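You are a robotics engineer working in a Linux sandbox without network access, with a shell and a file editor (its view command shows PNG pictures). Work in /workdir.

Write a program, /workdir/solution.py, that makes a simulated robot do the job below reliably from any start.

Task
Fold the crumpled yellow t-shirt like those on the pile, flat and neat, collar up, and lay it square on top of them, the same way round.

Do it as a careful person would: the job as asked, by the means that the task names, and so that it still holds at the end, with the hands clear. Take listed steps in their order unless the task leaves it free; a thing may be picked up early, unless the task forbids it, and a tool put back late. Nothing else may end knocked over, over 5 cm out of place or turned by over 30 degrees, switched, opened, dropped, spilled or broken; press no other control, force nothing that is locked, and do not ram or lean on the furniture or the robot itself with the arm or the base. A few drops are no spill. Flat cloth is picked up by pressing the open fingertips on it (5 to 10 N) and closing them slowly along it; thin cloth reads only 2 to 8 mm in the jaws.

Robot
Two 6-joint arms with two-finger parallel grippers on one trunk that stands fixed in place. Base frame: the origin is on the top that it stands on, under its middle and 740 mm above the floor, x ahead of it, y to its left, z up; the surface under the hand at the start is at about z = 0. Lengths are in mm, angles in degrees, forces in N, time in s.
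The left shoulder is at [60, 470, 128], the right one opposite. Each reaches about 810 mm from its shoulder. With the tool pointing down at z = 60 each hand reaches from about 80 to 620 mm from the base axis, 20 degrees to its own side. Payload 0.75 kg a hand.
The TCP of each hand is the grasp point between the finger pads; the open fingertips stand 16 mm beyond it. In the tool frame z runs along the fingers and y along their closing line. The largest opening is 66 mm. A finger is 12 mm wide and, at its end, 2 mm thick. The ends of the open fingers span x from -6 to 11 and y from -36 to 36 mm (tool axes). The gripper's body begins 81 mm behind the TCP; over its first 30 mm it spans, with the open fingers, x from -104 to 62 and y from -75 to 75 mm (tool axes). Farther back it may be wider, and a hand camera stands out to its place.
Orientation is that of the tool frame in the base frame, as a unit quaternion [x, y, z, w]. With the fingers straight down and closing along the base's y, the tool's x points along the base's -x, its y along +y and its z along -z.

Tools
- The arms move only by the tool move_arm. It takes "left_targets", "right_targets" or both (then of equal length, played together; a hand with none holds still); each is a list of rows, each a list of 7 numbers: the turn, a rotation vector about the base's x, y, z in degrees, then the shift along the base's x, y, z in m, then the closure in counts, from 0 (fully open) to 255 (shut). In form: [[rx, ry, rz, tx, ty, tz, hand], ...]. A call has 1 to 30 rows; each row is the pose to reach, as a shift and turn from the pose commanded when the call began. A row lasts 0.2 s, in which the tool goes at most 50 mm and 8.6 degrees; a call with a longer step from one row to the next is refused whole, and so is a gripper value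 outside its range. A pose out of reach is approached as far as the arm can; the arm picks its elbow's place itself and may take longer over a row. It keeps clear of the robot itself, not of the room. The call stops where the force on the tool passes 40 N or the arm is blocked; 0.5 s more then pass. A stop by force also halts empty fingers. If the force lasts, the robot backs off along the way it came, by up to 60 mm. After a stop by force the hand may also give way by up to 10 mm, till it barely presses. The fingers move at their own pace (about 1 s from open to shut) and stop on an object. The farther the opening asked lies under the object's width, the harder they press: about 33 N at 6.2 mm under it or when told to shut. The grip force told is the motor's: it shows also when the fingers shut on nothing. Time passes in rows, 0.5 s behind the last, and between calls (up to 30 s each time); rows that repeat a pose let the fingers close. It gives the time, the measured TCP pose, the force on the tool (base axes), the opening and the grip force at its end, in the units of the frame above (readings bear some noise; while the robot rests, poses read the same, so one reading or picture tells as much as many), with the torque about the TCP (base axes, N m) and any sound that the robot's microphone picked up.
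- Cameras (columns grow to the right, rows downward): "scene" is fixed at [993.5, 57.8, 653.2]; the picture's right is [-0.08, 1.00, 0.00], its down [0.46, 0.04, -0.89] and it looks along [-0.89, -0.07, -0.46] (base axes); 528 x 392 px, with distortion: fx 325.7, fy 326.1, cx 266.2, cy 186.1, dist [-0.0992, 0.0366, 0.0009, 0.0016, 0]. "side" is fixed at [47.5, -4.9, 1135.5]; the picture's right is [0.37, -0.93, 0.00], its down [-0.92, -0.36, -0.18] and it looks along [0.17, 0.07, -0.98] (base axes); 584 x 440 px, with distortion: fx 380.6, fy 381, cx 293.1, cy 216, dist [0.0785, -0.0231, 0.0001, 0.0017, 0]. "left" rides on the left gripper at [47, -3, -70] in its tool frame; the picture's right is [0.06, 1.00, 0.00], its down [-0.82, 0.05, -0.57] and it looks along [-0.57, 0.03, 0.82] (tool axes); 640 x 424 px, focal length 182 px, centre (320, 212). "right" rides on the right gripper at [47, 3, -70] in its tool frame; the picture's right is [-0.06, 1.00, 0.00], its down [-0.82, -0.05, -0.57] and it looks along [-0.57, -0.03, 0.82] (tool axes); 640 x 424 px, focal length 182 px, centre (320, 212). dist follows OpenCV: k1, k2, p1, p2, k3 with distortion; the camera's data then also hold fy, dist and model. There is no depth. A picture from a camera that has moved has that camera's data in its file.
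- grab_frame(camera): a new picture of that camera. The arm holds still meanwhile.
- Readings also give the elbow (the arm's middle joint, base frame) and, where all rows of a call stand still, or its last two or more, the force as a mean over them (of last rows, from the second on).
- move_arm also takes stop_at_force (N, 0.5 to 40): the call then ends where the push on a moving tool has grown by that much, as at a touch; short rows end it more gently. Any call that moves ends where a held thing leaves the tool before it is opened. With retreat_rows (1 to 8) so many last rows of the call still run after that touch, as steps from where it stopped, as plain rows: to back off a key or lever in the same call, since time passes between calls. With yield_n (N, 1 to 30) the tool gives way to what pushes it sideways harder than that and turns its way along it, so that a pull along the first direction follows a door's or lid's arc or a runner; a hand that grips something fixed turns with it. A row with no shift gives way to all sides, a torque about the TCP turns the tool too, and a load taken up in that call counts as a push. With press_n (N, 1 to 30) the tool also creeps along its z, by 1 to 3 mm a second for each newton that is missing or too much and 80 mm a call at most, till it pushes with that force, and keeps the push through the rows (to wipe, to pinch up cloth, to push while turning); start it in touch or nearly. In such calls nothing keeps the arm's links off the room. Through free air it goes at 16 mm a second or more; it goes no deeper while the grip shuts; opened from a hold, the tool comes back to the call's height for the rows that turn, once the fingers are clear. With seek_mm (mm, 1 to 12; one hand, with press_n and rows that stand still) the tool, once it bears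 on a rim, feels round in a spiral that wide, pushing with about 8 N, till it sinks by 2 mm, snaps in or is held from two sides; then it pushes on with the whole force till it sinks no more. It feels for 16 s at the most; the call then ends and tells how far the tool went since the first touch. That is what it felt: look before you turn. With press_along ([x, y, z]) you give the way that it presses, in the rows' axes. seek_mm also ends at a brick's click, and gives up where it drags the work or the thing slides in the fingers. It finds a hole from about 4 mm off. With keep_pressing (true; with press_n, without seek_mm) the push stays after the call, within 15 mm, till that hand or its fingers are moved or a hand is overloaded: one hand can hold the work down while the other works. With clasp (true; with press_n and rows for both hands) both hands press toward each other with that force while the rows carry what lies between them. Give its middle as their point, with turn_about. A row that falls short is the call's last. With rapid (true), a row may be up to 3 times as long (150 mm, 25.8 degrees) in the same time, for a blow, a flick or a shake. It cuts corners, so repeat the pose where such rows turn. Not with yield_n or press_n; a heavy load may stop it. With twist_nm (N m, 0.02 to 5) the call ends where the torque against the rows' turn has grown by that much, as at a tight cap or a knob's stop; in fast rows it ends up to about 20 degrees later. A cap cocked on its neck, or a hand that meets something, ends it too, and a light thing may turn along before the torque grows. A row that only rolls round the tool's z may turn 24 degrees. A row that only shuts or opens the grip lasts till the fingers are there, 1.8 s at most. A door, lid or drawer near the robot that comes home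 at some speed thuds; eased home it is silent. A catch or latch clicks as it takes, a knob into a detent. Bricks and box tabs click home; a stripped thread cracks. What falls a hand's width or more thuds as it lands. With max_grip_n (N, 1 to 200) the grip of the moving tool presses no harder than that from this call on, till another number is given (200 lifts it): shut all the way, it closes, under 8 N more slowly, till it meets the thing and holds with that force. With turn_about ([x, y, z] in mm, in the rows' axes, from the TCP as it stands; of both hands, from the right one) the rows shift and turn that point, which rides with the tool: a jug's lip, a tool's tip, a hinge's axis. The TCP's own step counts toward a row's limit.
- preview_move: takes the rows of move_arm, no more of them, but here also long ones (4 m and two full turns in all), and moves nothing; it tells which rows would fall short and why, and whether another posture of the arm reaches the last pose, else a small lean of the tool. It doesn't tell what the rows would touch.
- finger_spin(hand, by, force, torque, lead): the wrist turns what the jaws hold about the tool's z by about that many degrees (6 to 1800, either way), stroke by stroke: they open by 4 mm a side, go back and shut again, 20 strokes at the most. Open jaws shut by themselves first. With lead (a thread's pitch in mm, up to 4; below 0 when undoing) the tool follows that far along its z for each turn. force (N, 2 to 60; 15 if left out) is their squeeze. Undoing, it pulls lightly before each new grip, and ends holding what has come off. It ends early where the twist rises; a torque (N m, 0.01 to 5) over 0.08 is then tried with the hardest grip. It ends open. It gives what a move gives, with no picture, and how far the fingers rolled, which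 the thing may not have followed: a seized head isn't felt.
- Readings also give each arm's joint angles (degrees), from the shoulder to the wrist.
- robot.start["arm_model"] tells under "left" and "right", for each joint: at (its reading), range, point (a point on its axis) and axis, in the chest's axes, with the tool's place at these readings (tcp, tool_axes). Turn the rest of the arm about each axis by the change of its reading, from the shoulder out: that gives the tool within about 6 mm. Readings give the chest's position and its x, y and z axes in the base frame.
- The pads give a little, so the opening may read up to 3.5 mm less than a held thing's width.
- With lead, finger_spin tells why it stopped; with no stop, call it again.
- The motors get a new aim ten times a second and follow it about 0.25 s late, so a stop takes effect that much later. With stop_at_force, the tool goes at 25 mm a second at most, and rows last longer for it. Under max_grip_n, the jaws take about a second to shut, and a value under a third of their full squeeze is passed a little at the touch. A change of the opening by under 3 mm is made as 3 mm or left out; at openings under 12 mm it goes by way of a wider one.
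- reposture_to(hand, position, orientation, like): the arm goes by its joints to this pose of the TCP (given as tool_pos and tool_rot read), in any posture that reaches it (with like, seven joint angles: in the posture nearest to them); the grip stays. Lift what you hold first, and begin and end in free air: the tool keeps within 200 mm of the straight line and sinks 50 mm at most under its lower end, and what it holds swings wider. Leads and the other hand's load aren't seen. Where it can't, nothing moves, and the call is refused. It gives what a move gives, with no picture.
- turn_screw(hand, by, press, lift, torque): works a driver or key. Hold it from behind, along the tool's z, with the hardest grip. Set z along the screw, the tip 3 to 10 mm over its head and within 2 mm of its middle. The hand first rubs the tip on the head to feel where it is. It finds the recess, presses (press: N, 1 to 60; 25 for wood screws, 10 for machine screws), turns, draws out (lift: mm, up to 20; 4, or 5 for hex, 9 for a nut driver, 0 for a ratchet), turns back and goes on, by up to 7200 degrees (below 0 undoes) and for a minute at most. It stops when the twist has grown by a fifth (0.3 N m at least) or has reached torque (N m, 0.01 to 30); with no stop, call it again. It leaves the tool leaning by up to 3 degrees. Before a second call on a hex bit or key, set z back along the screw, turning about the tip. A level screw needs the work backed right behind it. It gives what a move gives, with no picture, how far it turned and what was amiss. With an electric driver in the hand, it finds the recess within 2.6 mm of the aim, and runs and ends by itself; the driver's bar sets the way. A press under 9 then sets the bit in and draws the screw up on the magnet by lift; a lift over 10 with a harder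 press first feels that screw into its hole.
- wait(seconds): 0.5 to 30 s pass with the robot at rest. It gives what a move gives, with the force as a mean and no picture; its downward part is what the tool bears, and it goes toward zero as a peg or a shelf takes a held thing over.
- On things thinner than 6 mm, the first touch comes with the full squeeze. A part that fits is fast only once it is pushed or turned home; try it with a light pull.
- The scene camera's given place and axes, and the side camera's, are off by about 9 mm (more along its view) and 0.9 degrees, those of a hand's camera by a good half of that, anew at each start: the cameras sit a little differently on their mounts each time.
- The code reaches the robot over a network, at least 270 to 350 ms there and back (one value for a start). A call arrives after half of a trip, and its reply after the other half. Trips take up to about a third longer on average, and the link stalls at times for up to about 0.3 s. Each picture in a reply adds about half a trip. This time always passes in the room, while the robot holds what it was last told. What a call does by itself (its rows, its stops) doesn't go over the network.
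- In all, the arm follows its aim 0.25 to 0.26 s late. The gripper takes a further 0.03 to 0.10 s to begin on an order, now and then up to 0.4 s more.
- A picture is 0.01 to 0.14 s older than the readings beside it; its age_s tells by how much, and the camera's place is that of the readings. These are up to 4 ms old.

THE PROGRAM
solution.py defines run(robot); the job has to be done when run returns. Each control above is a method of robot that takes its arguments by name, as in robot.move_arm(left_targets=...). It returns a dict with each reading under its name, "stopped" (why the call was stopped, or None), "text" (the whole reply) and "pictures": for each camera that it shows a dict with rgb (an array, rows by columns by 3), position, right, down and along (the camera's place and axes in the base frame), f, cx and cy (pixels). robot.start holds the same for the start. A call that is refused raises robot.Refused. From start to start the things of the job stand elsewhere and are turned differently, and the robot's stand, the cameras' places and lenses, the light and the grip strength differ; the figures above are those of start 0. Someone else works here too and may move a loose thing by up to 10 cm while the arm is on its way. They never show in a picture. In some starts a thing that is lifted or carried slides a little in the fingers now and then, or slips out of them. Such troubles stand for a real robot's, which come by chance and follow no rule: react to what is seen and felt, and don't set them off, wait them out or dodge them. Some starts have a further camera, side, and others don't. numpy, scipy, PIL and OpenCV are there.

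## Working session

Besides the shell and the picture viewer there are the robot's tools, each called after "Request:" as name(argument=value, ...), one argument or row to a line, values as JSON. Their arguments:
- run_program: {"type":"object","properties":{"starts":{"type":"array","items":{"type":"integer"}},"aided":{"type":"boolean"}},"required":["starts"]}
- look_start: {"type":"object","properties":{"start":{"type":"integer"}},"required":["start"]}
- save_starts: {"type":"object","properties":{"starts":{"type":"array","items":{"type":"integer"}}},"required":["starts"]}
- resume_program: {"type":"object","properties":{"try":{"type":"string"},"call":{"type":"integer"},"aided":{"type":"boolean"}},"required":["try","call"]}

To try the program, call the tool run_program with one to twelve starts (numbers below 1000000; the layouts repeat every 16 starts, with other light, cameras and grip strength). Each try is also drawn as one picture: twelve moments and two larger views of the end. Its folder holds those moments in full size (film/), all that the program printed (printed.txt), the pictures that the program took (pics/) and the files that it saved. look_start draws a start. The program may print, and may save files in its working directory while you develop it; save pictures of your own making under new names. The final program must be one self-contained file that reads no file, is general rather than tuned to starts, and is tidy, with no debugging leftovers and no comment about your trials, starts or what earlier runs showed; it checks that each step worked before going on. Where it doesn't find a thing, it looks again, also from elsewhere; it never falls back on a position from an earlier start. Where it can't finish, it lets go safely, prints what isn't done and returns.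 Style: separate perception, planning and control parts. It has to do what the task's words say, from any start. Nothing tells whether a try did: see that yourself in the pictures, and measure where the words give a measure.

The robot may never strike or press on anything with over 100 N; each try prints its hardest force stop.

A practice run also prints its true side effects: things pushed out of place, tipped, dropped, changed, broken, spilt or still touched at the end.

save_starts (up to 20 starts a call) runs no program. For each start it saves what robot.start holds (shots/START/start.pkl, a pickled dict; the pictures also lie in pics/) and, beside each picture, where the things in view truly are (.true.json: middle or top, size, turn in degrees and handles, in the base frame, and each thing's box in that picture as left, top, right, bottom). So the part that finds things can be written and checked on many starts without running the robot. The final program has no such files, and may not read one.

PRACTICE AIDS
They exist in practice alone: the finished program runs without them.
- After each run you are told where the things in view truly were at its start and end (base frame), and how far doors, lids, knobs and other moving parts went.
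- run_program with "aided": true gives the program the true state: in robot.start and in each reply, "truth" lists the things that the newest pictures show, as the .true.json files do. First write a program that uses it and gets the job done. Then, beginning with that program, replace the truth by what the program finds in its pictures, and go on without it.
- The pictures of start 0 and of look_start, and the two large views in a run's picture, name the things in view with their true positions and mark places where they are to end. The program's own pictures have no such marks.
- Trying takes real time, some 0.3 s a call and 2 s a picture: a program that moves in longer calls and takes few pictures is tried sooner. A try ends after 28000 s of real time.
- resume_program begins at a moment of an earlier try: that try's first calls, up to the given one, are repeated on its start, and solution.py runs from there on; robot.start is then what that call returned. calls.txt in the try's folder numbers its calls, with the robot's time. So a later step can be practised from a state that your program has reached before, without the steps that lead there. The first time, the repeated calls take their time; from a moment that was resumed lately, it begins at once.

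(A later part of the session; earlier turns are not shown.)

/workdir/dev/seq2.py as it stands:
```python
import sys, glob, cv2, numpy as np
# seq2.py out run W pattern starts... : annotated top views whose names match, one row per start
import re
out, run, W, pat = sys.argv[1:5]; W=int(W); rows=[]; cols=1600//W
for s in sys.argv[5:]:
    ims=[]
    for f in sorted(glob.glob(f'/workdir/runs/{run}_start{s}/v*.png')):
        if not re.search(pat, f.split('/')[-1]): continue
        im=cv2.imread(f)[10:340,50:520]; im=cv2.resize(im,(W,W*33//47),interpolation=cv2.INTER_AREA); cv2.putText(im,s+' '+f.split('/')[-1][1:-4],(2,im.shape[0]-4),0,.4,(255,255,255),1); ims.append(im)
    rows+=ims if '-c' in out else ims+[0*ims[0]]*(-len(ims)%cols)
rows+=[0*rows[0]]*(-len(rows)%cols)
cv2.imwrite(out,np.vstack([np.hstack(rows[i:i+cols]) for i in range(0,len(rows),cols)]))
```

View /workdir/view/b.png

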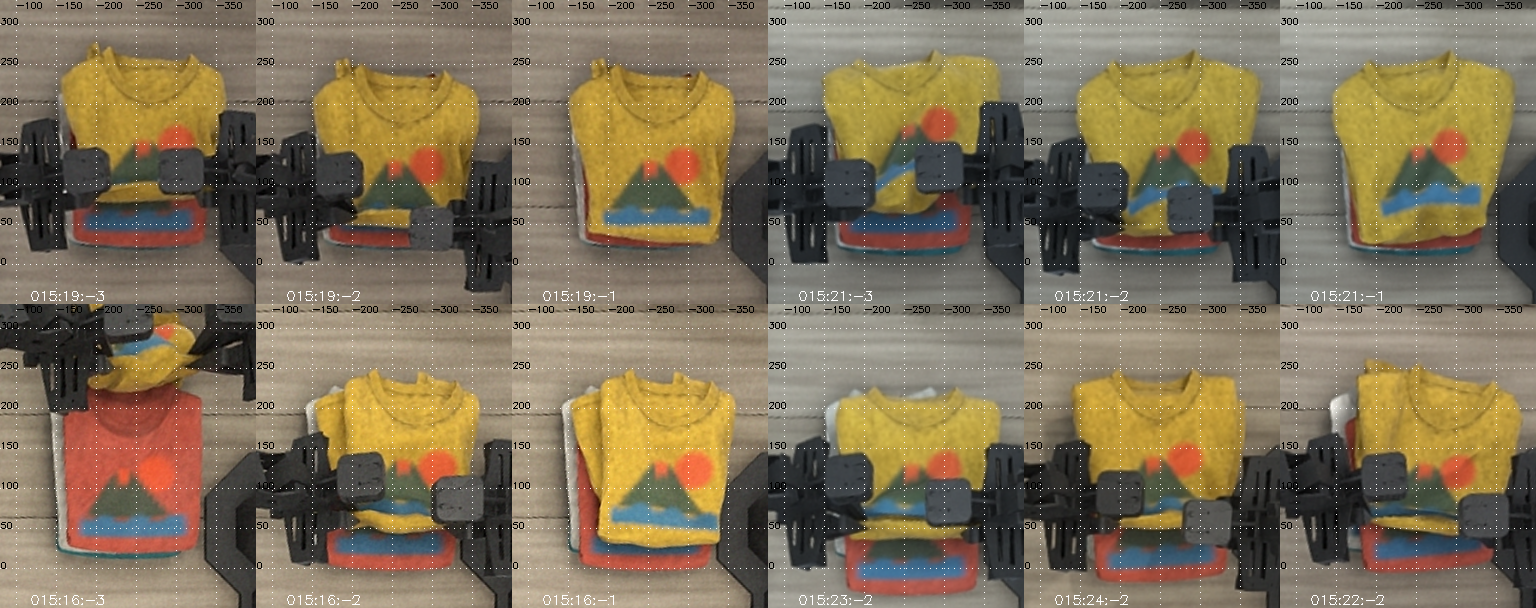

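```bash
cd /workdir; rm view/*.png; python3 dev/seq2.py view/a.png 015 266 '.' 17; grep -v '^  #' runs/015_start17/log.txt | cut -c1-200; python3 dev/seq2.py view/b-c.png 015 266 'take|open' 16 18 27
```

```text
VARIANT depth 13 comb True
LOOK carry_out area 319
PILE red [ 134. -261.] 0.9 [182. 219.] 51
LOOK spread area 319
PINCH left [152. 170.] (8, 30, 3, 0.7, 1.0, 10, {'left': 0, 'right': 0}) dev 0 lean [0. 0.] held 3.0 at [151. 174.   8.]
LOOK take_both_ends area 441
PINCH left [389. 218.] (8, 30, 3, 0.7, 1.0, 10, {'left': 0, 'right': 0}) dev 5 lean [0. 0.] held 1.9 at [384. 222.   2.]
LOOK take_both_ends area 543
PINCH right [344. 124.] (12, 34, 3, 0.7, 0.6, 10, {'left': 0, 'right': 0}) dev -25 lean [-6. 27.] held 1.9 at [342. 122.   4.]
LOOK open_out area 791
PINCH right [224.  67.] (12, 34, 3, 0.7, 0.6, 10, {'left': 0, 'right': 0}) dev 5 lean [0. 0.] held 1.9 at [222.  63.   8.]
LOOK open_out area 1132
PINCH left [163. 263.] (0, 34, 5, 0.7, 0.2, 6, {'left': 0, 'right': 0}) dev -25 lean [0. 0.] held 1.9 at [163. 267.  12.]
PINCH right [175. -20.] (0, 34, 5, 0.7, 0.2, 6, {'left': 0, 'right': 0}) dev 25 lean [0. 0.] held 2.2 at [173. -26.   8.]
LOOK spread area 1343
PINCH left [ 132. -119.] (8, 30, 3, 0.7, 1.0, 10, {'left': 0, 'right': 0}) dev 5 lean [-2. -4.] held 0.8 at [ 138. -108.    5.]
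LOOK take_both_ends area 593
PINCH right [294. 107.] (12, 34, 3, 0.7, 0.6, 10, {'left': 0, 'right': 0}) dev 0 lean [10. 13.] held 3.8 at [300. 113.   2.]
ERROR in fold_and_stack Traceback (most recent call last):
  File "/workdir/dev/spy.py", line 10, in g
    try: r = f(*a, **k)
             ~^^^^^^^^^
  File "/workdir/dev/sol.py", line 974, in fold_and_stack
    shirt, frame = self.spread()
                   ~~~~~~~~~~~^^
  File "/workdir/dev/sol.py", line 1005, in spread
    self.drape_by_hem(hem or self.open_out(shirt), drape)
                             ~~~~~~~~~~~~~^^^^^^^
  File "/workdir/dev/sol.py", line 1021, in open_out
    self.drape(OPENING_DRAPE, min(self.hands.span() + 5, 480))
    ~~~~~~~~~~^^^^^^^^^^^^^^^^^^^^^^^^^^^^^^^^^^^^^^^^^^^^^^^^
  File "/workdir/dev/spy.py", line 31, in g
    def g(*a, **k): do(*a, **k); return f(*a, **k)
                    ~~^^^^^^^^^
  File "/workdir/dev/spy.py", line 35, in check
    if R[0].t > seconds: raise RuntimeError('out of time')
                         ^^^^^^^^^^^^^^^^^^^^^^^^^^^^^^^^^
RuntimeError: out of time

ERROR in carry_out Traceback (most recent call last):
  File "/workdir/dev/spy.py", line 10, in g
    try: r = f(*a, **k)
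             ~^^^^^^^^^
  File "/workdir/dev/sol.py", line 964, in carry_out
    faults = self.fold_and_stack(strict)
  File "/workdir/dev/spy.py", line 10, in g
    try: r = f(*a, **k)
             ~^^^^^^^^^
  File "/workdir/dev/sol.py", line 974, in fold_and_stack
    shirt, frame = self.spread()
                   ~~~~~~~~~~~^^
  File "/workdir/dev/sol.py", line 1005, in spread
    self.drape_by_hem(hem or self.open_out(shirt), drape)
                             ~~~~~~~~~~~~~^^^^^^^
  File "/workdir/dev/sol.py", line 1021, in open_out
    self.drape(OPENING_DRAPE, min(self.hands.span() + 5, 480))
    ~~~~~~~~~~^^^^^^^^^^^^^^^^^^^^^^^^^^^^^^^^^^^^^^^^^^^^^^^^
  File "/workdir/dev/spy.py", line 31, in g
    def g(*a, **k): do(*a, **k); return f(*a, **k)
                    ~~^^^^^^^^^
  File "/workdir/dev/spy.py", line 35, in check
    if R[0].t > seconds: raise RuntimeError('out of time')
                         ^^^^^^^^^^^^^^^^^^^^^^^^^^^^^^^^^
RuntimeError: out of time
```

View /workdir/view/a.png

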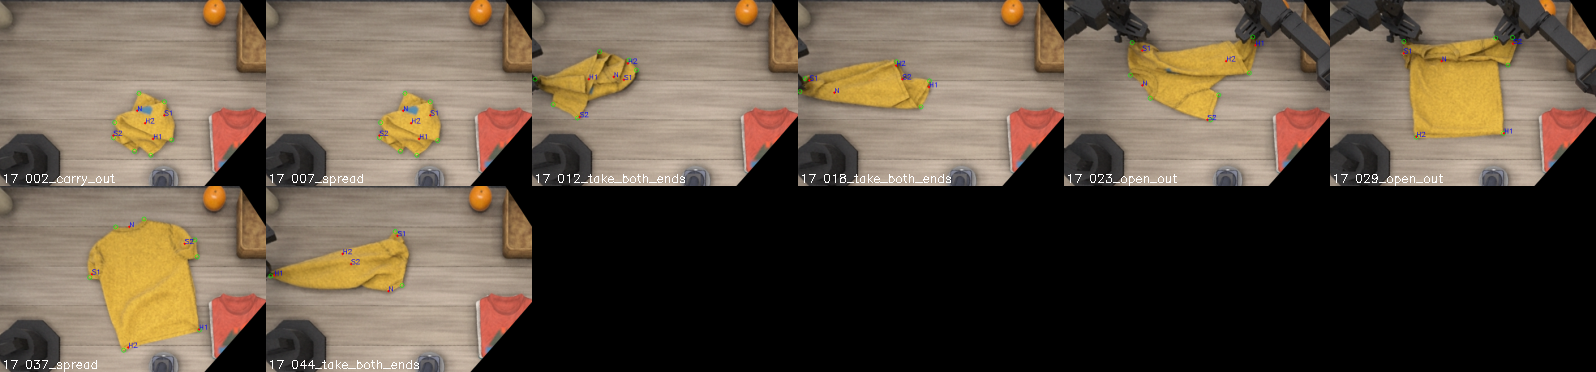

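View /workdir/view/b-c.png

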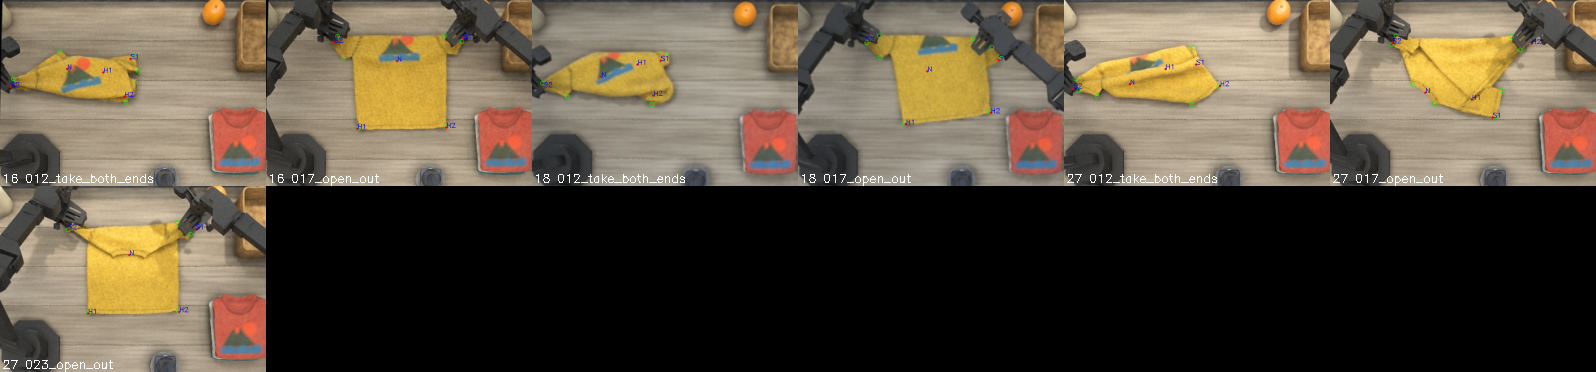

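```bash
cd /workdir; ls; ls dev src runs | head -150; wc -l src/*.py
```

```text
dev
mock
pics
runs
shots
solution.py
src
start0
view
dev:
__pycache__
build.py
cloth.py
col.py
ctl.py
data.py
ed.py
exp.py
exp1.py
exp2.py
exp3.py
exp4.py
exp5.py
exp6.py
flare.py
flare2.py
geo.py
hc.py
jit.py
lib.py
m1.py
mock.py
mont.py
oct.py
old
prof.py
prof2.py
sc.py
seq.py
seq2.py
sheet.py
sol.py
spy.py
stages.py
tab.py
tband.py
tcal.py
tchange.py
tcover.py
tf2.py
tfeas.py
thand.py
tline.py
tmask.py
tneck.py
tnew.py
tpile.py
treg.py
tshape.py
tstereo.py
v13.py
v14.py
v15.py
wrap.py
zoom.py

runs:
004_start1
005_start12
005_start14
005_start3
005_start7
006_start0
006_start1
006_start10
006_start11
006_start2
006_start3
006_start4
006_start5
006_start6
006_start7
006_start8
006_start9
007_start0
007_start1
007_start10
007_start11
007_start2
007_start3
007_start4
007_start5
007_start6
007_start7
007_start8
007_start9
008_start0
008_start1
008_start10
008_start11
008_start2
008_start3
008_start4
008_start5
008_start6
008_start7
008_start8
008_start9
009_start10
009_start11
009_start12
009_start13
009_start14
009_start15
009_start4
009_start5
009_start6
009_start7
009_start8
009_start9
010_start12
011_start16
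011_start18
011_start19
011_start20
011_start21
011_start22
011_start23
011_start24
011_start25
011_start26
011_start27
011_start29
012_start0
012_start12
012_start15
012_start17
012_start18
012_start20
012_start27
012_start29
012_start32
012_start35
012_start888
012_start999
013_start16
013_start17
013_start18
013_start19
013_start20
013_start21
013_start22
013_start23
013_start24
013_start25
013_start26
013_start27
014_start16
014_start17
   64 src/a_head.py
  180 src/b_see.py
  220 src/c_shape.py
  109 src/d_arm.py
  198 src/e_plan.py
  171 src/f_ctl.py
  168 src/g_job.py
 1110 total
```

```bash
cd /workdir; cat src/a_head.py src/b_see.py
```

```text
"""Folds the crumpled yellow t-shirt and lays it on the pile of folded ones.

The shirt is hung from a corner, opened out between the two hands and draped flat by its hem. Its
sides are tucked under, and the strip is lifted at its middle and laid, doubled, on the pile.
Every stage is checked in a picture, and a shirt that comes out badly is spread and folded anew.

Lengths are in mm and angles in degrees, in the robot's base frame.
"""

from collections import namedtuple
from contextlib import suppress
from functools import partial
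from itertools import permutations, zip_longest

import cv2
import numpy as np
from scipy import ndimage
from scipy.optimize import least_squares
from scipy.spatial.distance import cdist
from scipy.spatial.transform import Rotation

LEFT, RIGHT = "left", "right"
HANDS = (LEFT, RIGHT)
SIDE = {LEFT: 1, RIGHT: -1}


class Setback(Exception):
    """A step did not go as planned."""


def unit(degrees):
    return np.array([np.cos(np.radians(degrees)), np.sin(np.radians(degrees))])


def heading(vector):
    return float(np.degrees(np.arctan2(vector[1], vector[0])))


def wrap(degrees, period=360):
    return (degrees + period / 2) % period - period / 2


def length(vectors):
    return np.linalg.norm(vectors, axis=-1)


class Frame:
    """A place on the table: v runs along the heading axis, u to the left of it."""

    def __init__(self, origin, axis):
        self.origin, self.axis = np.asarray(origin, float), axis
        self.basis = np.array([unit(axis + 90), unit(axis)])

    def at(self, u, v):
        return self.origin + np.stack(np.broadcast_arrays(u, v), axis=-1) @ self.basis

    def local(self, points):
        return (points - self.origin) @ self.basis.T

    def side(self, hand):
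        """Sign of u on a hand's side."""
        return np.sign(self.basis[0, 1]) * SIDE[hand]


# ======================================================================================
# Perception: the table as seen from above
# ======================================================================================

CELL = 2.0
GRID_ORIGIN, GRID_SHAPE = np.array([-100.0, -620.0]), (380, 650)
GRID = GRID_ORIGIN + CELL * np.stack(np.indices(GRID_SHAPE), axis=-1)
BASE_PLATES, PLATE_RADIUS = np.array([[60.0, 470], [60.0, -470]]), 103.0


def disc(radius):
    cells = int(round(radius / CELL))
    return (np.hypot(*np.ogrid[-cells:cells + 1, -cells:cells + 1]) <= cells + 0.3).astype(np.uint8)


def grown(mask, radius):
    return cv2.dilate(mask.astype(np.uint8), disc(radius)) > 0


def shrunk(mask, radius):
    return cv2.erode(mask.astype(np.uint8), disc(radius)) > 0


def area(mask):
    return mask.sum() * CELL ** 2


def distances(mask):
    """How far each cell is from a mask."""
    return CELL * ndimage.distance_transform_edt(~mask)


def largest(mask):
    labels, _ = ndimage.label(mask)
    return labels == 1 + np.argmax(np.bincount(labels.ravel(), minlength=2)[1:])


def filled(points):
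    """Mask of the cells inside the convex hull of some points."""
    mask = np.zeros(GRID_SHAPE, np.uint8)
    if len(points):
        cells = np.round((np.asarray(points) - GRID_ORIGIN) / CELL).astype(np.int32)
        cv2.fillConvexPoly(mask, cv2.convexHull(cells[:, ::-1].copy()), 1)
    return mask > 0


def sample(image, points):
    """Values of a top view at points of the table."""
    cells = (np.asarray(points)[..., :2] - GRID_ORIGIN) / CELL
    return ndimage.map_coordinates(image, np.moveaxis(cells, -1, 0), output=float, order=1, mode="nearest")


def outline(mask):
    """Evenly spaced points round a mask."""
    contours, _ = cv2.findContours(mask.astype(np.uint8), cv2.RETR_EXTERNAL, cv2.CHAIN_APPROX_NONE)
    points = GRID_ORIGIN + CELL * max(contours, key=len)[:, 0, ::-1]
    points = ndimage.gaussian_filter1d(points, 1.0, axis=0, mode="wrap")
    closed = np.r_[points, points[:1]]
    along = np.r_[0, np.cumsum(length(np.diff(closed, axis=0)))]
    return np.transpose([np.interp(np.arange(0, along[-1], CELL), along, column) for column in closed.T])


class Photo:
    """A picture, with a correction (turn, shift) of its camera's stated mounting."""

    def __init__(self, picture):
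        self.data = picture
        self.correction = np.zeros(6)

    def position(self):
        return np.asarray(self.data["position"]) + self.correction[3:]

    def project(self, points, correction):
        data = self.data
        axes = Rotation.from_rotvec(correction[:3], degrees=True).apply([data["right"], data["down"], data["along"]])
        seen = (points - np.asarray(data["position"]) - correction[3:]) @ axes.T
        x, y = np.moveaxis(seen[..., :2] / np.maximum(seen[..., 2:], 1.0), -1, 0)
        k1, k2, p1, p2, k3 = data.get("dist", np.zeros(5))
        r2 = np.minimum(x * x + y * y, 1.5)
        gain = 1 + r2 * (k1 + r2 * (k2 + r2 * k3))
        x, y = x * gain + 2 * p1 * x * y + p2 * (r2 + 2 * x * x), y * gain + p1 * (r2 + 2 * y * y) + 2 * p2 * x * y
        return np.stack([data["cx"] + data["f"] * x, data["cy"] + data.get("fy", data["f"]) * y], axis=-1)

    def laid_out(self, height):
        """The picture laid out on a level plane; black where the camera does not look."""
        pixels = self.project(np.dstack([GRID, np.full(GRID_SHAPE, height)]), self.correction).astype(np.float32)
        return cv2.remap(self.data["rgb"], pixels[..., 0], pixels[..., 1], cv2.INTER_LINEAR).astype(np.float32)

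    def calibrate(self):
        """Corrects a fixed camera's mounting until the arms' octagonal base plates appear where they are."""
        marks = np.array([[*centre + (50, -50 * np.sign(centre[1])), 4.0] for centre in BASE_PLATES])
        for reach, step in ((40, 2.0), (5, 0.5)):
            brightness = self.laid_out(4.0).mean(axis=2)
            shifts = [plate_shift(brightness, centre, reach, step) for centre in BASE_PLATES]
            found = [index for index, shift in enumerate(shifts) if shift is not None]
            if not found:
                return
            pixels = self.project(np.array([marks[index] + (*shifts[index], 0) for index in found]), self.correction)
            self.correction = least_squares(
                lambda trial: np.r_[3 * (self.project(marks[found], trial) - pixels).ravel(),
                                    trial / (0.55, 0.55, 0.55, 5, 5, 9)], self.correction).x


def plate_shift(brightness, centre, reach, step):
    """How far from its place a dark base plate appears, or None if too little of it shows."""
    sides = np.array([unit(-np.sign(centre[1]) * angle) for angle in (0, 45, 90, 135)])
    normals = np.repeat(sides, 12, axis=0)
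    offsets = np.tile(np.linspace(-33, 33, 12), len(sides))[:, None]
    edge = centre + PLATE_RADIUS * normals + offsets * (normals[:, ::-1] * (1, -1))
    span = np.arange(-reach, reach + step, step)
    shifts = np.stack(np.meshgrid(span, span), axis=-1).reshape(-1, 1, 2)
    outer, inner = (sample(brightness, edge + shifts + gap * normals) for gap in (2.5, -2.5))
    contrast = np.clip((outer - inner) / (outer + inner + 1), -0.1, 0.6) * (inner > 12)
    best = np.argmax(contrast.sum(axis=1))
    clear_sides = (contrast[best].reshape(len(sides), -1) > 0.1).sum(axis=1) >= 4
    return shifts[best, 0] if clear_sides.sum() >= 2 else None


class TopView:
    """Colours of a photo laid out at a height, measured against the table's so that the light does not matter."""

    TABLE_MIDDLE = filled([(180, -140), (610, -140), (610, 520), (180, 520)])

    def __init__(self, photo, height):
        self.rgb = photo.laid_out(height)
        self.seen = shrunk(self.rgb.sum(axis=2) > 0, 4)
        logs = np.log(cv2.GaussianBlur(self.rgb, (0, 0), 0.7) + 4)
        features = np.dstack([logs[..., 0] - logs[..., 1], logs[..., 2] - logs[..., 1], logs[..., 1]])
        table = features[self.seen & self.TABLE_MIDDLE]
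        if not len(table):
            raise Setback("the table is not in view")
        table = table[(table[:, 1] > np.percentile(table[:, 1], 75) - 0.3)
                      & (table[:, 2] > np.percentile(table[:, 2], 75) - 0.6)]
        red, blue, self.light = np.moveaxis(features - np.median(table, axis=0), -1, 0)
        seed = self.seen & (blue < -0.5) & (red < -0.26 * blue) & (red > -0.15)
        self.yellow = self.seen & grown(shrunk(seed, 2), 6) & (blue < -0.33) & (red < 0.06 - 0.3 * blue)
        self.wood = self.seen & (np.abs(red) < 0.08) & (np.abs(blue) < 0.13)
        self.red = self.seen & (red > 0.3) & (red > -0.7 * blue)
        self.blue = self.seen & (red < -0.22) & (blue > 0.05) & (self.light > -0.5)
        self.green = self.seen & (red < -0.08) & (blue < 0.02) & (self.light < -0.25)
        self.dark = self.seen & (self.light < -0.4) & (blue > 0.0) & (red < 0.1) & ~self.blue

    def fabric(self, colour):
        """The plain fabric of the largest shirt of a colour."""
        return getattr(self, colour) & largest(grown(shrunk(getattr(self, colour), 2), 12))

    def garment(self, colour):
        """That shirt with its print."""
        fabric = self.fabric(colour)
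        cool = shrunk(self.blue | self.green, 2) & filled(GRID[fabric])
        printed = grown(cool | shrunk(self.red, 2) & grown(cool, 50), 10) & shrunk(filled(GRID[fabric]), 2)
        return largest(ndimage.binary_fill_holes(shrunk(grown(fabric | printed, 2), 2)))


class Room:
    """What the hands must keep off: the wall behind the table and the things that stand on the table."""

    WALL_HEIGHT, THING_HEIGHT = 240.0, 100.0

    def __init__(self, view=None):
        self.obstacles = []
        if view is None:
            return
        x = GRID[..., 0]
        table = filled(GRID[largest(shrunk(view.wood & (view.light > -0.7), 6))])
        shades = np.median(view.light[:, table.any(axis=0)], axis=1)
        wall = x[np.argmin(np.gradient(shades) * (x[:, 0] > x[table].max() - 50)), 0]
        things = table & ~view.wood & ~view.dark & ~grown(view.garment("yellow"), 14) & ~grown(view.garment("red"), 30)
        things = grown(shrunk(things & (x > PLATE_RADIUS + BASE_PLATES[0, 0]), 16), 16)
        self.obstacles = [(distances(mask), height)
                          for mask, height in ((x > wall, self.WALL_HEIGHT), (things, self.THING_HEIGHT)) if mask.any()]

    def distance(self, points):
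        """How far points are from the nearest obstacle."""
        nearest = np.full(points.shape[:-1], np.inf)
        for aside, height in self.obstacles:
            nearest = np.minimum(nearest, np.hypot(sample(aside, points), np.maximum(points[..., 2] - height, 0)))
        return nearest
```

```bash
cd /workdir; cat src/c_shape.py src/d_arm.py
```

```text
# ======================================================================================
# Perception: shirts
# ======================================================================================

# The shirt's pattern: u runs across from its middle line, v along from its hem.
HALF_WIDTH, SHIRT_LENGTH, COLLAR_PEAK = 156.0, 424.0, 50.0


def neckline(u):
    """How far the pattern's top edge lies beyond the collar's two peaks."""
    return np.where(np.abs(u) < COLLAR_PEAK, 12 * ((u / COLLAR_PEAK) ** 2 - 1), -0.55 * (np.abs(u) - COLLAR_PEAK))


class Spot:
    """A place on the cloth's edge, the heading into the cloth, and the share of a disc round it that is cloth."""

    def __init__(self, place, inward, share=0.5):
        self.place, self.inward, self.share = np.asarray(place, float), inward, share

    def inset(self, depth):
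        return self.place + depth * unit(self.inward)


class Shirt:
    """A shirt's shape in a top view."""

    CORNER_RADIUS = 32

    def __init__(self, view, colour):
        self.view, self.mask = view, view.garment(colour)
        if area(self.mask) < 8000:
            raise Setback(f"the {colour} shirt is not in view")
        self.points, self.border = GRID[self.mask], outline(self.mask)

    def corner_at(self, place):
        near = self.points[length(self.points - place) < self.CORNER_RADIUS]
        return Spot(place, heading(near.mean(axis=0) - place), len(near) / disc(self.CORNER_RADIUS).sum())

    def corners(self):
        """The tips of the outline."""
        kernel = disc(self.CORNER_RADIUS).astype(np.float32)
        share = sample(cv2.filter2D(self.mask.astype(np.float32), -1, kernel / kernel.sum()), self.border)
        tips = (share == ndimage.minimum_filter1d(share, 31, mode="wrap")) & (share < max(0.42, share.min() + 0.02))
        return [self.corner_at(place) for place in self.border[tips]]

    def corners_off_collar(self):
        """The tips without the collar's peaks, between which the outline dips as the neckline does."""
        corners, outside = self.corners(), distances(self.mask)
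        peaks = [first for first, second in permutations(corners, 2)
                 if abs(length(first.place - second.place) - 2 * COLLAR_PEAK) < 14
                 and 4 < sample(outside, [(first.place + second.place) / 2])[0] < 16]
        return [corner for corner in corners if corner not in peaks]

    def cut(self, frame, axis, where):
        local = frame.local(self.points)
        line = local[np.abs(local[:, 1 - axis] - where) <= 4, axis]
        if len(line) < 6:
            raise Setback("the shirt is not where it was laid")
        return np.percentile(line, [0.5, 99.5]) + (-1, 1)

    def sides(self, frame, v):
        """Least and greatest u of the cloth at a v."""
        return self.cut(frame, 0, v)

    def ends(self, frame, u):
        """Least and greatest v of the cloth at a u."""
        return self.cut(frame, 1, u)

    def squared(self, frame, first, last):
        """The frame set along the middle of the cloth's sides over a stretch of v, and on its near end."""
        places = np.linspace(first, last, 12)
        for _ in range(2):
            slope, offset = np.polyfit(places, [self.sides(frame, v).mean() for v in places], 1)
            frame = Frame(frame.at(offset, 0), frame.axis + np.degrees(np.arctan(slope)))
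        return Frame(frame.at(0, np.median([self.ends(frame, u)[0] for u in range(-45, 46, 15)])), frame.axis)

    def collar_heading(self):
        """Heading from the print's blue band past its green mountain to the collar; None if they do not show."""
        band = largest(shrunk(self.view.blue & self.mask, 2))
        if area(band) < 300:
            return None
        points, mountain = GRID[band], self.view.green & self.mask & grown(band, 40)
        across = np.linalg.eigh(np.cov(points.T))[1][:, 0]
        ahead = GRID[mountain if mountain.any() else self.mask].mean(axis=0) - points.mean(axis=0)
        return heading(across * np.sign(across @ ahead))

    def shows_print(self):
        return area(shrunk((self.view.red | self.view.blue | self.view.green) & shrunk(self.mask, 6), 2)) > 600

    def neck(self, frame, side=0):
        """Where the neckline fits the cloth's far end: midway between the collar's peaks, or the peak on one side."""
        border, places = frame.local(self.border), np.arange(-170.0, 171, 2)
        border = border[border[:, 1] > border[:, 1].max() - 110]
        far = np.array([border[np.abs(border[:, 0] - u) < 1.5, 1].max(initial=-999) for u in places])
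        fits = []
        for middle in places[np.abs(places) < 50]:
            near = np.abs(places - middle - 54 * side) <= (44 if side else 72)
            u = places[near] - middle
            for slope in np.linspace(-0.3, 0.3, 21):
                rest = far[near] - neckline(u) - slope * (u - side * COLLAR_PEAK)
                level = np.median(rest)
                fits.append((np.minimum(np.abs(rest - level), 8).mean(), middle + side * COLLAR_PEAK, level))
        misfit, u, v = min(fits)
        if misfit > 3.4:
            raise Setback("the collar does not show at the shirt's far end")
        return np.array([u, v])

    def is_hem(self, first, second):
        """Whether the edge between two points, the first on the left, is straight and has a row of stitches."""
        half = length(first - second) / 2
        frame = Frame((first + second) / 2, heading(first - second) - 90)
        across, depths = np.linspace(30 - half, half - 30, 40), np.arange(-30.0, 70)
        across = across[sample(grown(self.view.dark, 8).astype(np.float32), frame.at(across, 5)) < 0.5]
        cloth = sample(self.mask.astype(np.float32), frame.at(across[:, None], depths)) > 0.5
        if len(across) < 20 or cloth[:, 50:].mean() < 0.95 or cloth[:, :10].mean() > 0.05:
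            return False
        edge = depths[np.argmax(cloth, axis=1)]
        smooth = np.polyval(np.polyfit(across, edge, 2), across)
        shades = sample(self.view.light, frame.at(across[:, None], smooth[:, None] + np.arange(4, 31)))
        shades = np.median(shades, axis=0)
        stitches = max(min(shades[:row - 2].max(), shades[row + 5:].max()) - shades[row] for row in range(5, 13))
        return np.percentile(np.abs(edge - smooth), 95) < 3.5 and stitches > 0.02

    def hem(self):
        """The two corners of the hem, or None."""
        pairs = [(first, second) for first, second in permutations(self.corners(), 2)
                 if 278 < length(first.place - second.place) < 335 and self.is_hem(first.place, second.place)]
        return min(pairs, key=lambda pair: pair[0].share + pair[1].share, default=None)

    def far_corners(self, frame):
        local = frame.local(self.points)
        far = local[:, 1] > local[:, 1].max() - 110
        return [self.corner_at(self.points[far][np.argmax(local[far] @ (side, 1))]) for side in (-1, 1)]

    def rolled_hem(self, frame):
        """The far corners of a shirt draped from the frame's origin, if it ends straight and body-wide; or None."""
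        if frame.local(self.points)[:, 1].max() < 265:
            return None
        sides = np.array([self.sides(frame, v) for v in (150, 200, 250)])
        if np.abs(np.ptp(sides, axis=1) - 2 * HALF_WIDTH + 12).max() > 36:
            return None
        ends = [self.ends(frame, sides.mean() + u)[1] for u in (-100, 0, 100)]
        return self.far_corners(frame) if min(ends) > 265 and np.ptp(ends) < 55 else None


class Packet:
    """A folded shirt on the pile: its frame lies in its middle and points to its collar."""

    def __init__(self, shirt, top):
        self.shirt, self.top = shirt, top
        axis = shirt.collar_heading()
        if axis is None:
            raise Setback("the print does not show on top of the pile")
        frame = Frame(shirt.points.mean(axis=0), axis)
        reach = 0.3 * np.ptp(frame.local(shirt.points)[:, 1])
        frame = shirt.squared(frame, -reach, reach)
        low, high = np.percentile(frame.local(shirt.points), [0.2, 99.8], axis=0)
        self.frame, self.size = Frame(frame.at(*(low + high) / 2), frame.axis), high - low + CELL

    def covers(self, place, margin):
        return bool(np.all(np.abs(self.frame.local(place)) < self.size / 2 + margin))


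def top_of_pile(overview, closeup, colour):
    """The packet of a colour, from a fixed camera that shows some of it and a hand's camera right above it.

    The hand's camera is turned, and the packet raised, until the fabric's edges agree in both pictures."""
    far, near = TopView(overview, 0.0), TopView(closeup, 0.0).fabric(colour)
    edge = far.fabric(colour)
    edge = GRID[grown(edge, 2) & ~shrunk(edge, 2) & shrunk(far.seen, 8)]
    if area(near) < 8000 or not len(edge):
        raise Setback(f"the {colour} shirt does not show on the pile")
    outside = cv2.GaussianBlur(distances(near) - distances(~near), (0, 0), 1)
    eye, lens = overview.position(), closeup.position()

    def misfit(guess):
        points = eye + (np.c_[edge, np.zeros(len(edge))] - eye) * (1 - guess[3] / eye[2])
        rays = Rotation.from_rotvec(guess[:3], degrees=True).inv().apply(points - lens)
        return np.r_[sample(outside, lens - rays * lens[2] / rays[:, 2:]), guess[:3]]

    fit = least_squares(misfit, np.zeros(4), x_scale=(1, 1, 1, 10))
    fit = least_squares(misfit, fit.x, x_scale=(1, 1, 1, 10), loss="soft_l1", f_scale=2)
    if np.median(np.abs(fit.fun)) > 4:
        raise Setback(f"the two pictures of the {colour} shirt do not agree")
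    closeup.correction[:3] = fit.x[:3]
    # The outline lies about half a folded shirt's thickness under the top.
    return Packet(Shirt(TopView(closeup, fit.x[3] + 4), colour), top=fit.x[3] + 14)


class Eyes:
    """Takes the pictures. A fixed camera is calibrated by its first one."""

    def __init__(self, robot):
        self.robot = robot
        self.fixed = [name for name in ("side", "scene") if name in robot.start["pictures"]]
        self.corrections = {}

    def photo(self, name):
        photo = Photo(self.robot.grab_frame(camera=name)["pictures"][name])
        if name in self.corrections:
            photo.correction = self.corrections[name]
        elif name in self.fixed:
            photo.calibrate()
            self.corrections[name] = photo.correction
        return photo

    def search(self, colour, height):
        """The first photo that shows a shirt of a colour, and the shirt in it."""
        for name in (*self.fixed, *HANDS):
            try:
                photo = self.photo(name)
                return photo, Shirt(TopView(photo, height), colour)
            except Setback:
                continue
        raise Setback(f"no camera shows the {colour} shirt")

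    def shirt(self, height=4.0):
        return self.search("yellow", height)[1]


# ======================================================================================
# Planning: how the arms can stand
# ======================================================================================
# A hand's state is (x, y, z, yaw, lean x, lean y, opening): the place of its fingertips, the
# heading across which they close, and how far and which way they are swung out of the vertical.

PLACE, YAW, LEAN, OPENING = slice(0, 3), 3, slice(4, 6), 6
SHOULDER = {LEFT: np.array([60.0, 470, 128]), RIGHT: np.array([60.0, -470, 128])}
UPPER_ARM, FOREARM, WRIST_TO_TCP, WRIST_REACH = 306.0, 300.0, 200.0, 594.0
TIP, OPEN, POST_RADIUS = 16.0, 66.0, 18.0
# Balls (x, y, z, radius) that cover a gripper, in its tool frame.
HAND_BALLS = np.array([[0, 0, -12, 22], [0, 0, -55, 36], [0, 42, -100, 38], [0, -42, -100, 38],
                       [-68, 0, -95, 40], [30, 0, -95, 36], [0, 0, -150, 42], [0, 0, -200, 45.0]])
BALL_RADII = np.r_[HAND_BALLS[:, 3], [38.0] * 6]
MARGIN = 20.0
LEAN_CHANGES = np.array([(x, y) for x in range(-90, 91, 5) for y in range(-90, 91, 5) if np.hypot(x, y) <= 90])


def bearing(hand, point):
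    """Heading from a hand's shoulder to a point."""
    return heading(np.asarray(point)[:2] - SHOULDER[hand][:2])


def tip_offset(axes, opening):
    """From the TCP to the middle of the fingertips, at the height of their lowest edge."""
    offset = TIP * axes[..., 2] + 2.5 * axes[..., 0]
    offset[..., 2] -= 8.5 * np.abs(axes[..., 2, 0]) + opening / 2 * np.abs(axes[..., 2, 1])
    return offset


class Stances:
    """Poses of one arm for a number of hand states."""

    def __init__(self, hand, states):
        self.states = states = np.atleast_2d(states)
        swing = Rotation.from_rotvec(np.c_[states[:, 5], -states[:, 4], np.zeros(len(states))], degrees=True)
        self.rotation = swing * Rotation.from_euler("ZY", np.c_[states[:, YAW], [180] * len(states)], degrees=True)
        axes = self.rotation.as_matrix()
        fingers = axes[..., 2]
        self.tcp = states[:, PLACE] - tip_offset(axes, states[:, OPENING])
        wrist = self.tcp - WRIST_TO_TCP * fingers - SHOULDER[hand]
        span, out = length(wrist), length(wrist[:, :2])
        stoop = np.arctan2(out, wrist[:, 2]) - np.arccos(
            np.clip((UPPER_ARM ** 2 + span ** 2 - FOREARM ** 2) / (2 * UPPER_ARM * span), -1, 1))
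        ahead = wrist[:, :2] / out[:, None]
        elbow = UPPER_ARM * np.c_[ahead * np.sin(stoop)[:, None], np.cos(stoop)]
        forearm = (wrist - elbow) / FOREARM
        under = np.c_[ahead * forearm[:, 2:], -(ahead * forearm[:, :2]).sum(1)]
        along, down, aside = ((fingers * axis).sum(1) for axis in (forearm, under, np.cross(forearm, under)))
        self.reachable = ((span <= WRIST_REACH) & (out > 90) & (stoop < np.radians(78))
                          & (along > np.cos(np.radians(118))) & (down + 0.5 * np.abs(aside) > 0.08))
        gripper = self.tcp[:, None] + np.einsum("nij,bj->nbi", axes, HAND_BALLS[:, :3])
        self.balls = np.concatenate([gripper, SHOULDER[hand] + np.linspace(elbow, wrist, 6, False, axis=1)], axis=1)

    def clear(self, room):
        """Which of them keep off the table and the room, and in front of the camera post."""
        from_post = np.hypot(np.maximum(self.balls[..., 0], 0), self.balls[..., 1])
        return (((from_post - BALL_RADII).min(1) > POST_RADIUS + MARGIN)
                & ((room.distance(self.balls) - BALL_RADII).min(1) > MARGIN)
                & ((self.balls[:, 1:, 2] - BALL_RADII[1:]).min(1) > 6))


def gaps(first, second):
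    """Least gap between two arms, for each pairing of their sets of balls."""
    distances = cdist(first.reshape(-1, 3), second.reshape(-1, 3)).reshape(*first.shape[:2], *second.shape[:2])
    return (distances - BALL_RADII[:, None, None] - BALL_RADII).min(axis=(1, 3))


def cheapest(offers, resting, room):
    """Of the offered {hand: (states, costs)}, the cheapest that the arms can take together."""
    balls = {hand: Stances(hand, state).balls for hand, state in resting.items()}
    costs, states = {hand: np.zeros(1) for hand in resting}, {}
    for hand, (offered, cost) in offers.items():
        stances = Stances(hand, offered)
        good = np.nonzero(stances.reachable & stances.clear(room))[0]
        if not len(good):
            raise Setback(f"the {hand} hand cannot reach {np.round(offered[0, PLACE])}")
        good = good[np.argsort(cost[good])]
        balls[hand], costs[hand], states[hand] = stances.balls[good], cost[good], offered[good]
    for count in (1, 40, 200):
        total = costs[LEFT][:count, None] + costs[RIGHT][:count]
        total[gaps(balls[LEFT][:count], balls[RIGHT][:count]) < MARGIN] = np.inf
        if np.isfinite(total.min()):
            best = dict(zip(HANDS, np.unravel_index(np.argmin(total), total.shape)))
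            return {hand: states[hand][best[hand]] for hand in offers}
    raise Setback("the hands would get in each other's way")


def leaning(wanted, before, resting, room):
    """The wanted states, leaned as far as reach and clearance demand."""
    offers = {}
    for hand, state in wanted.items():
        states = np.tile(state, (len(LEAN_CHANGES), 1))
        states[:, LEAN] += LEAN_CHANGES
        offers[hand] = states, length(LEAN_CHANGES) ** 2 + 3 * length(states[:, LEAN] - before[hand][LEAN])
    return cheapest(offers, resting, room)


def pinch_offers(hand, point, closing, opening, strictness, tilt):
    """States in which both fingertips touch down at a point, near a closing heading and a tilt, with their costs."""
    ahead = bearing(hand, point)
    yaws, tilts = (grid.ravel() for grid in np.meshgrid(closing - 90 + np.arange(0, 360, 5), np.arange(-28, 53, 4)))
    yaws = ahead + wrap(yaws - ahead)
    states = np.c_[np.tile(point, (len(yaws), 1)), yaws, tilts[:, None] * unit(yaws).T, [opening] * len(yaws)]
    costs = strictness * wrap(yaws + 90 - closing, 180) ** 2 + (tilts - tilt) ** 2 + 0.12 * (yaws - ahead) ** 2
    within = np.abs(yaws - ahead) <= 120
    return states[within], costs[within]
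```

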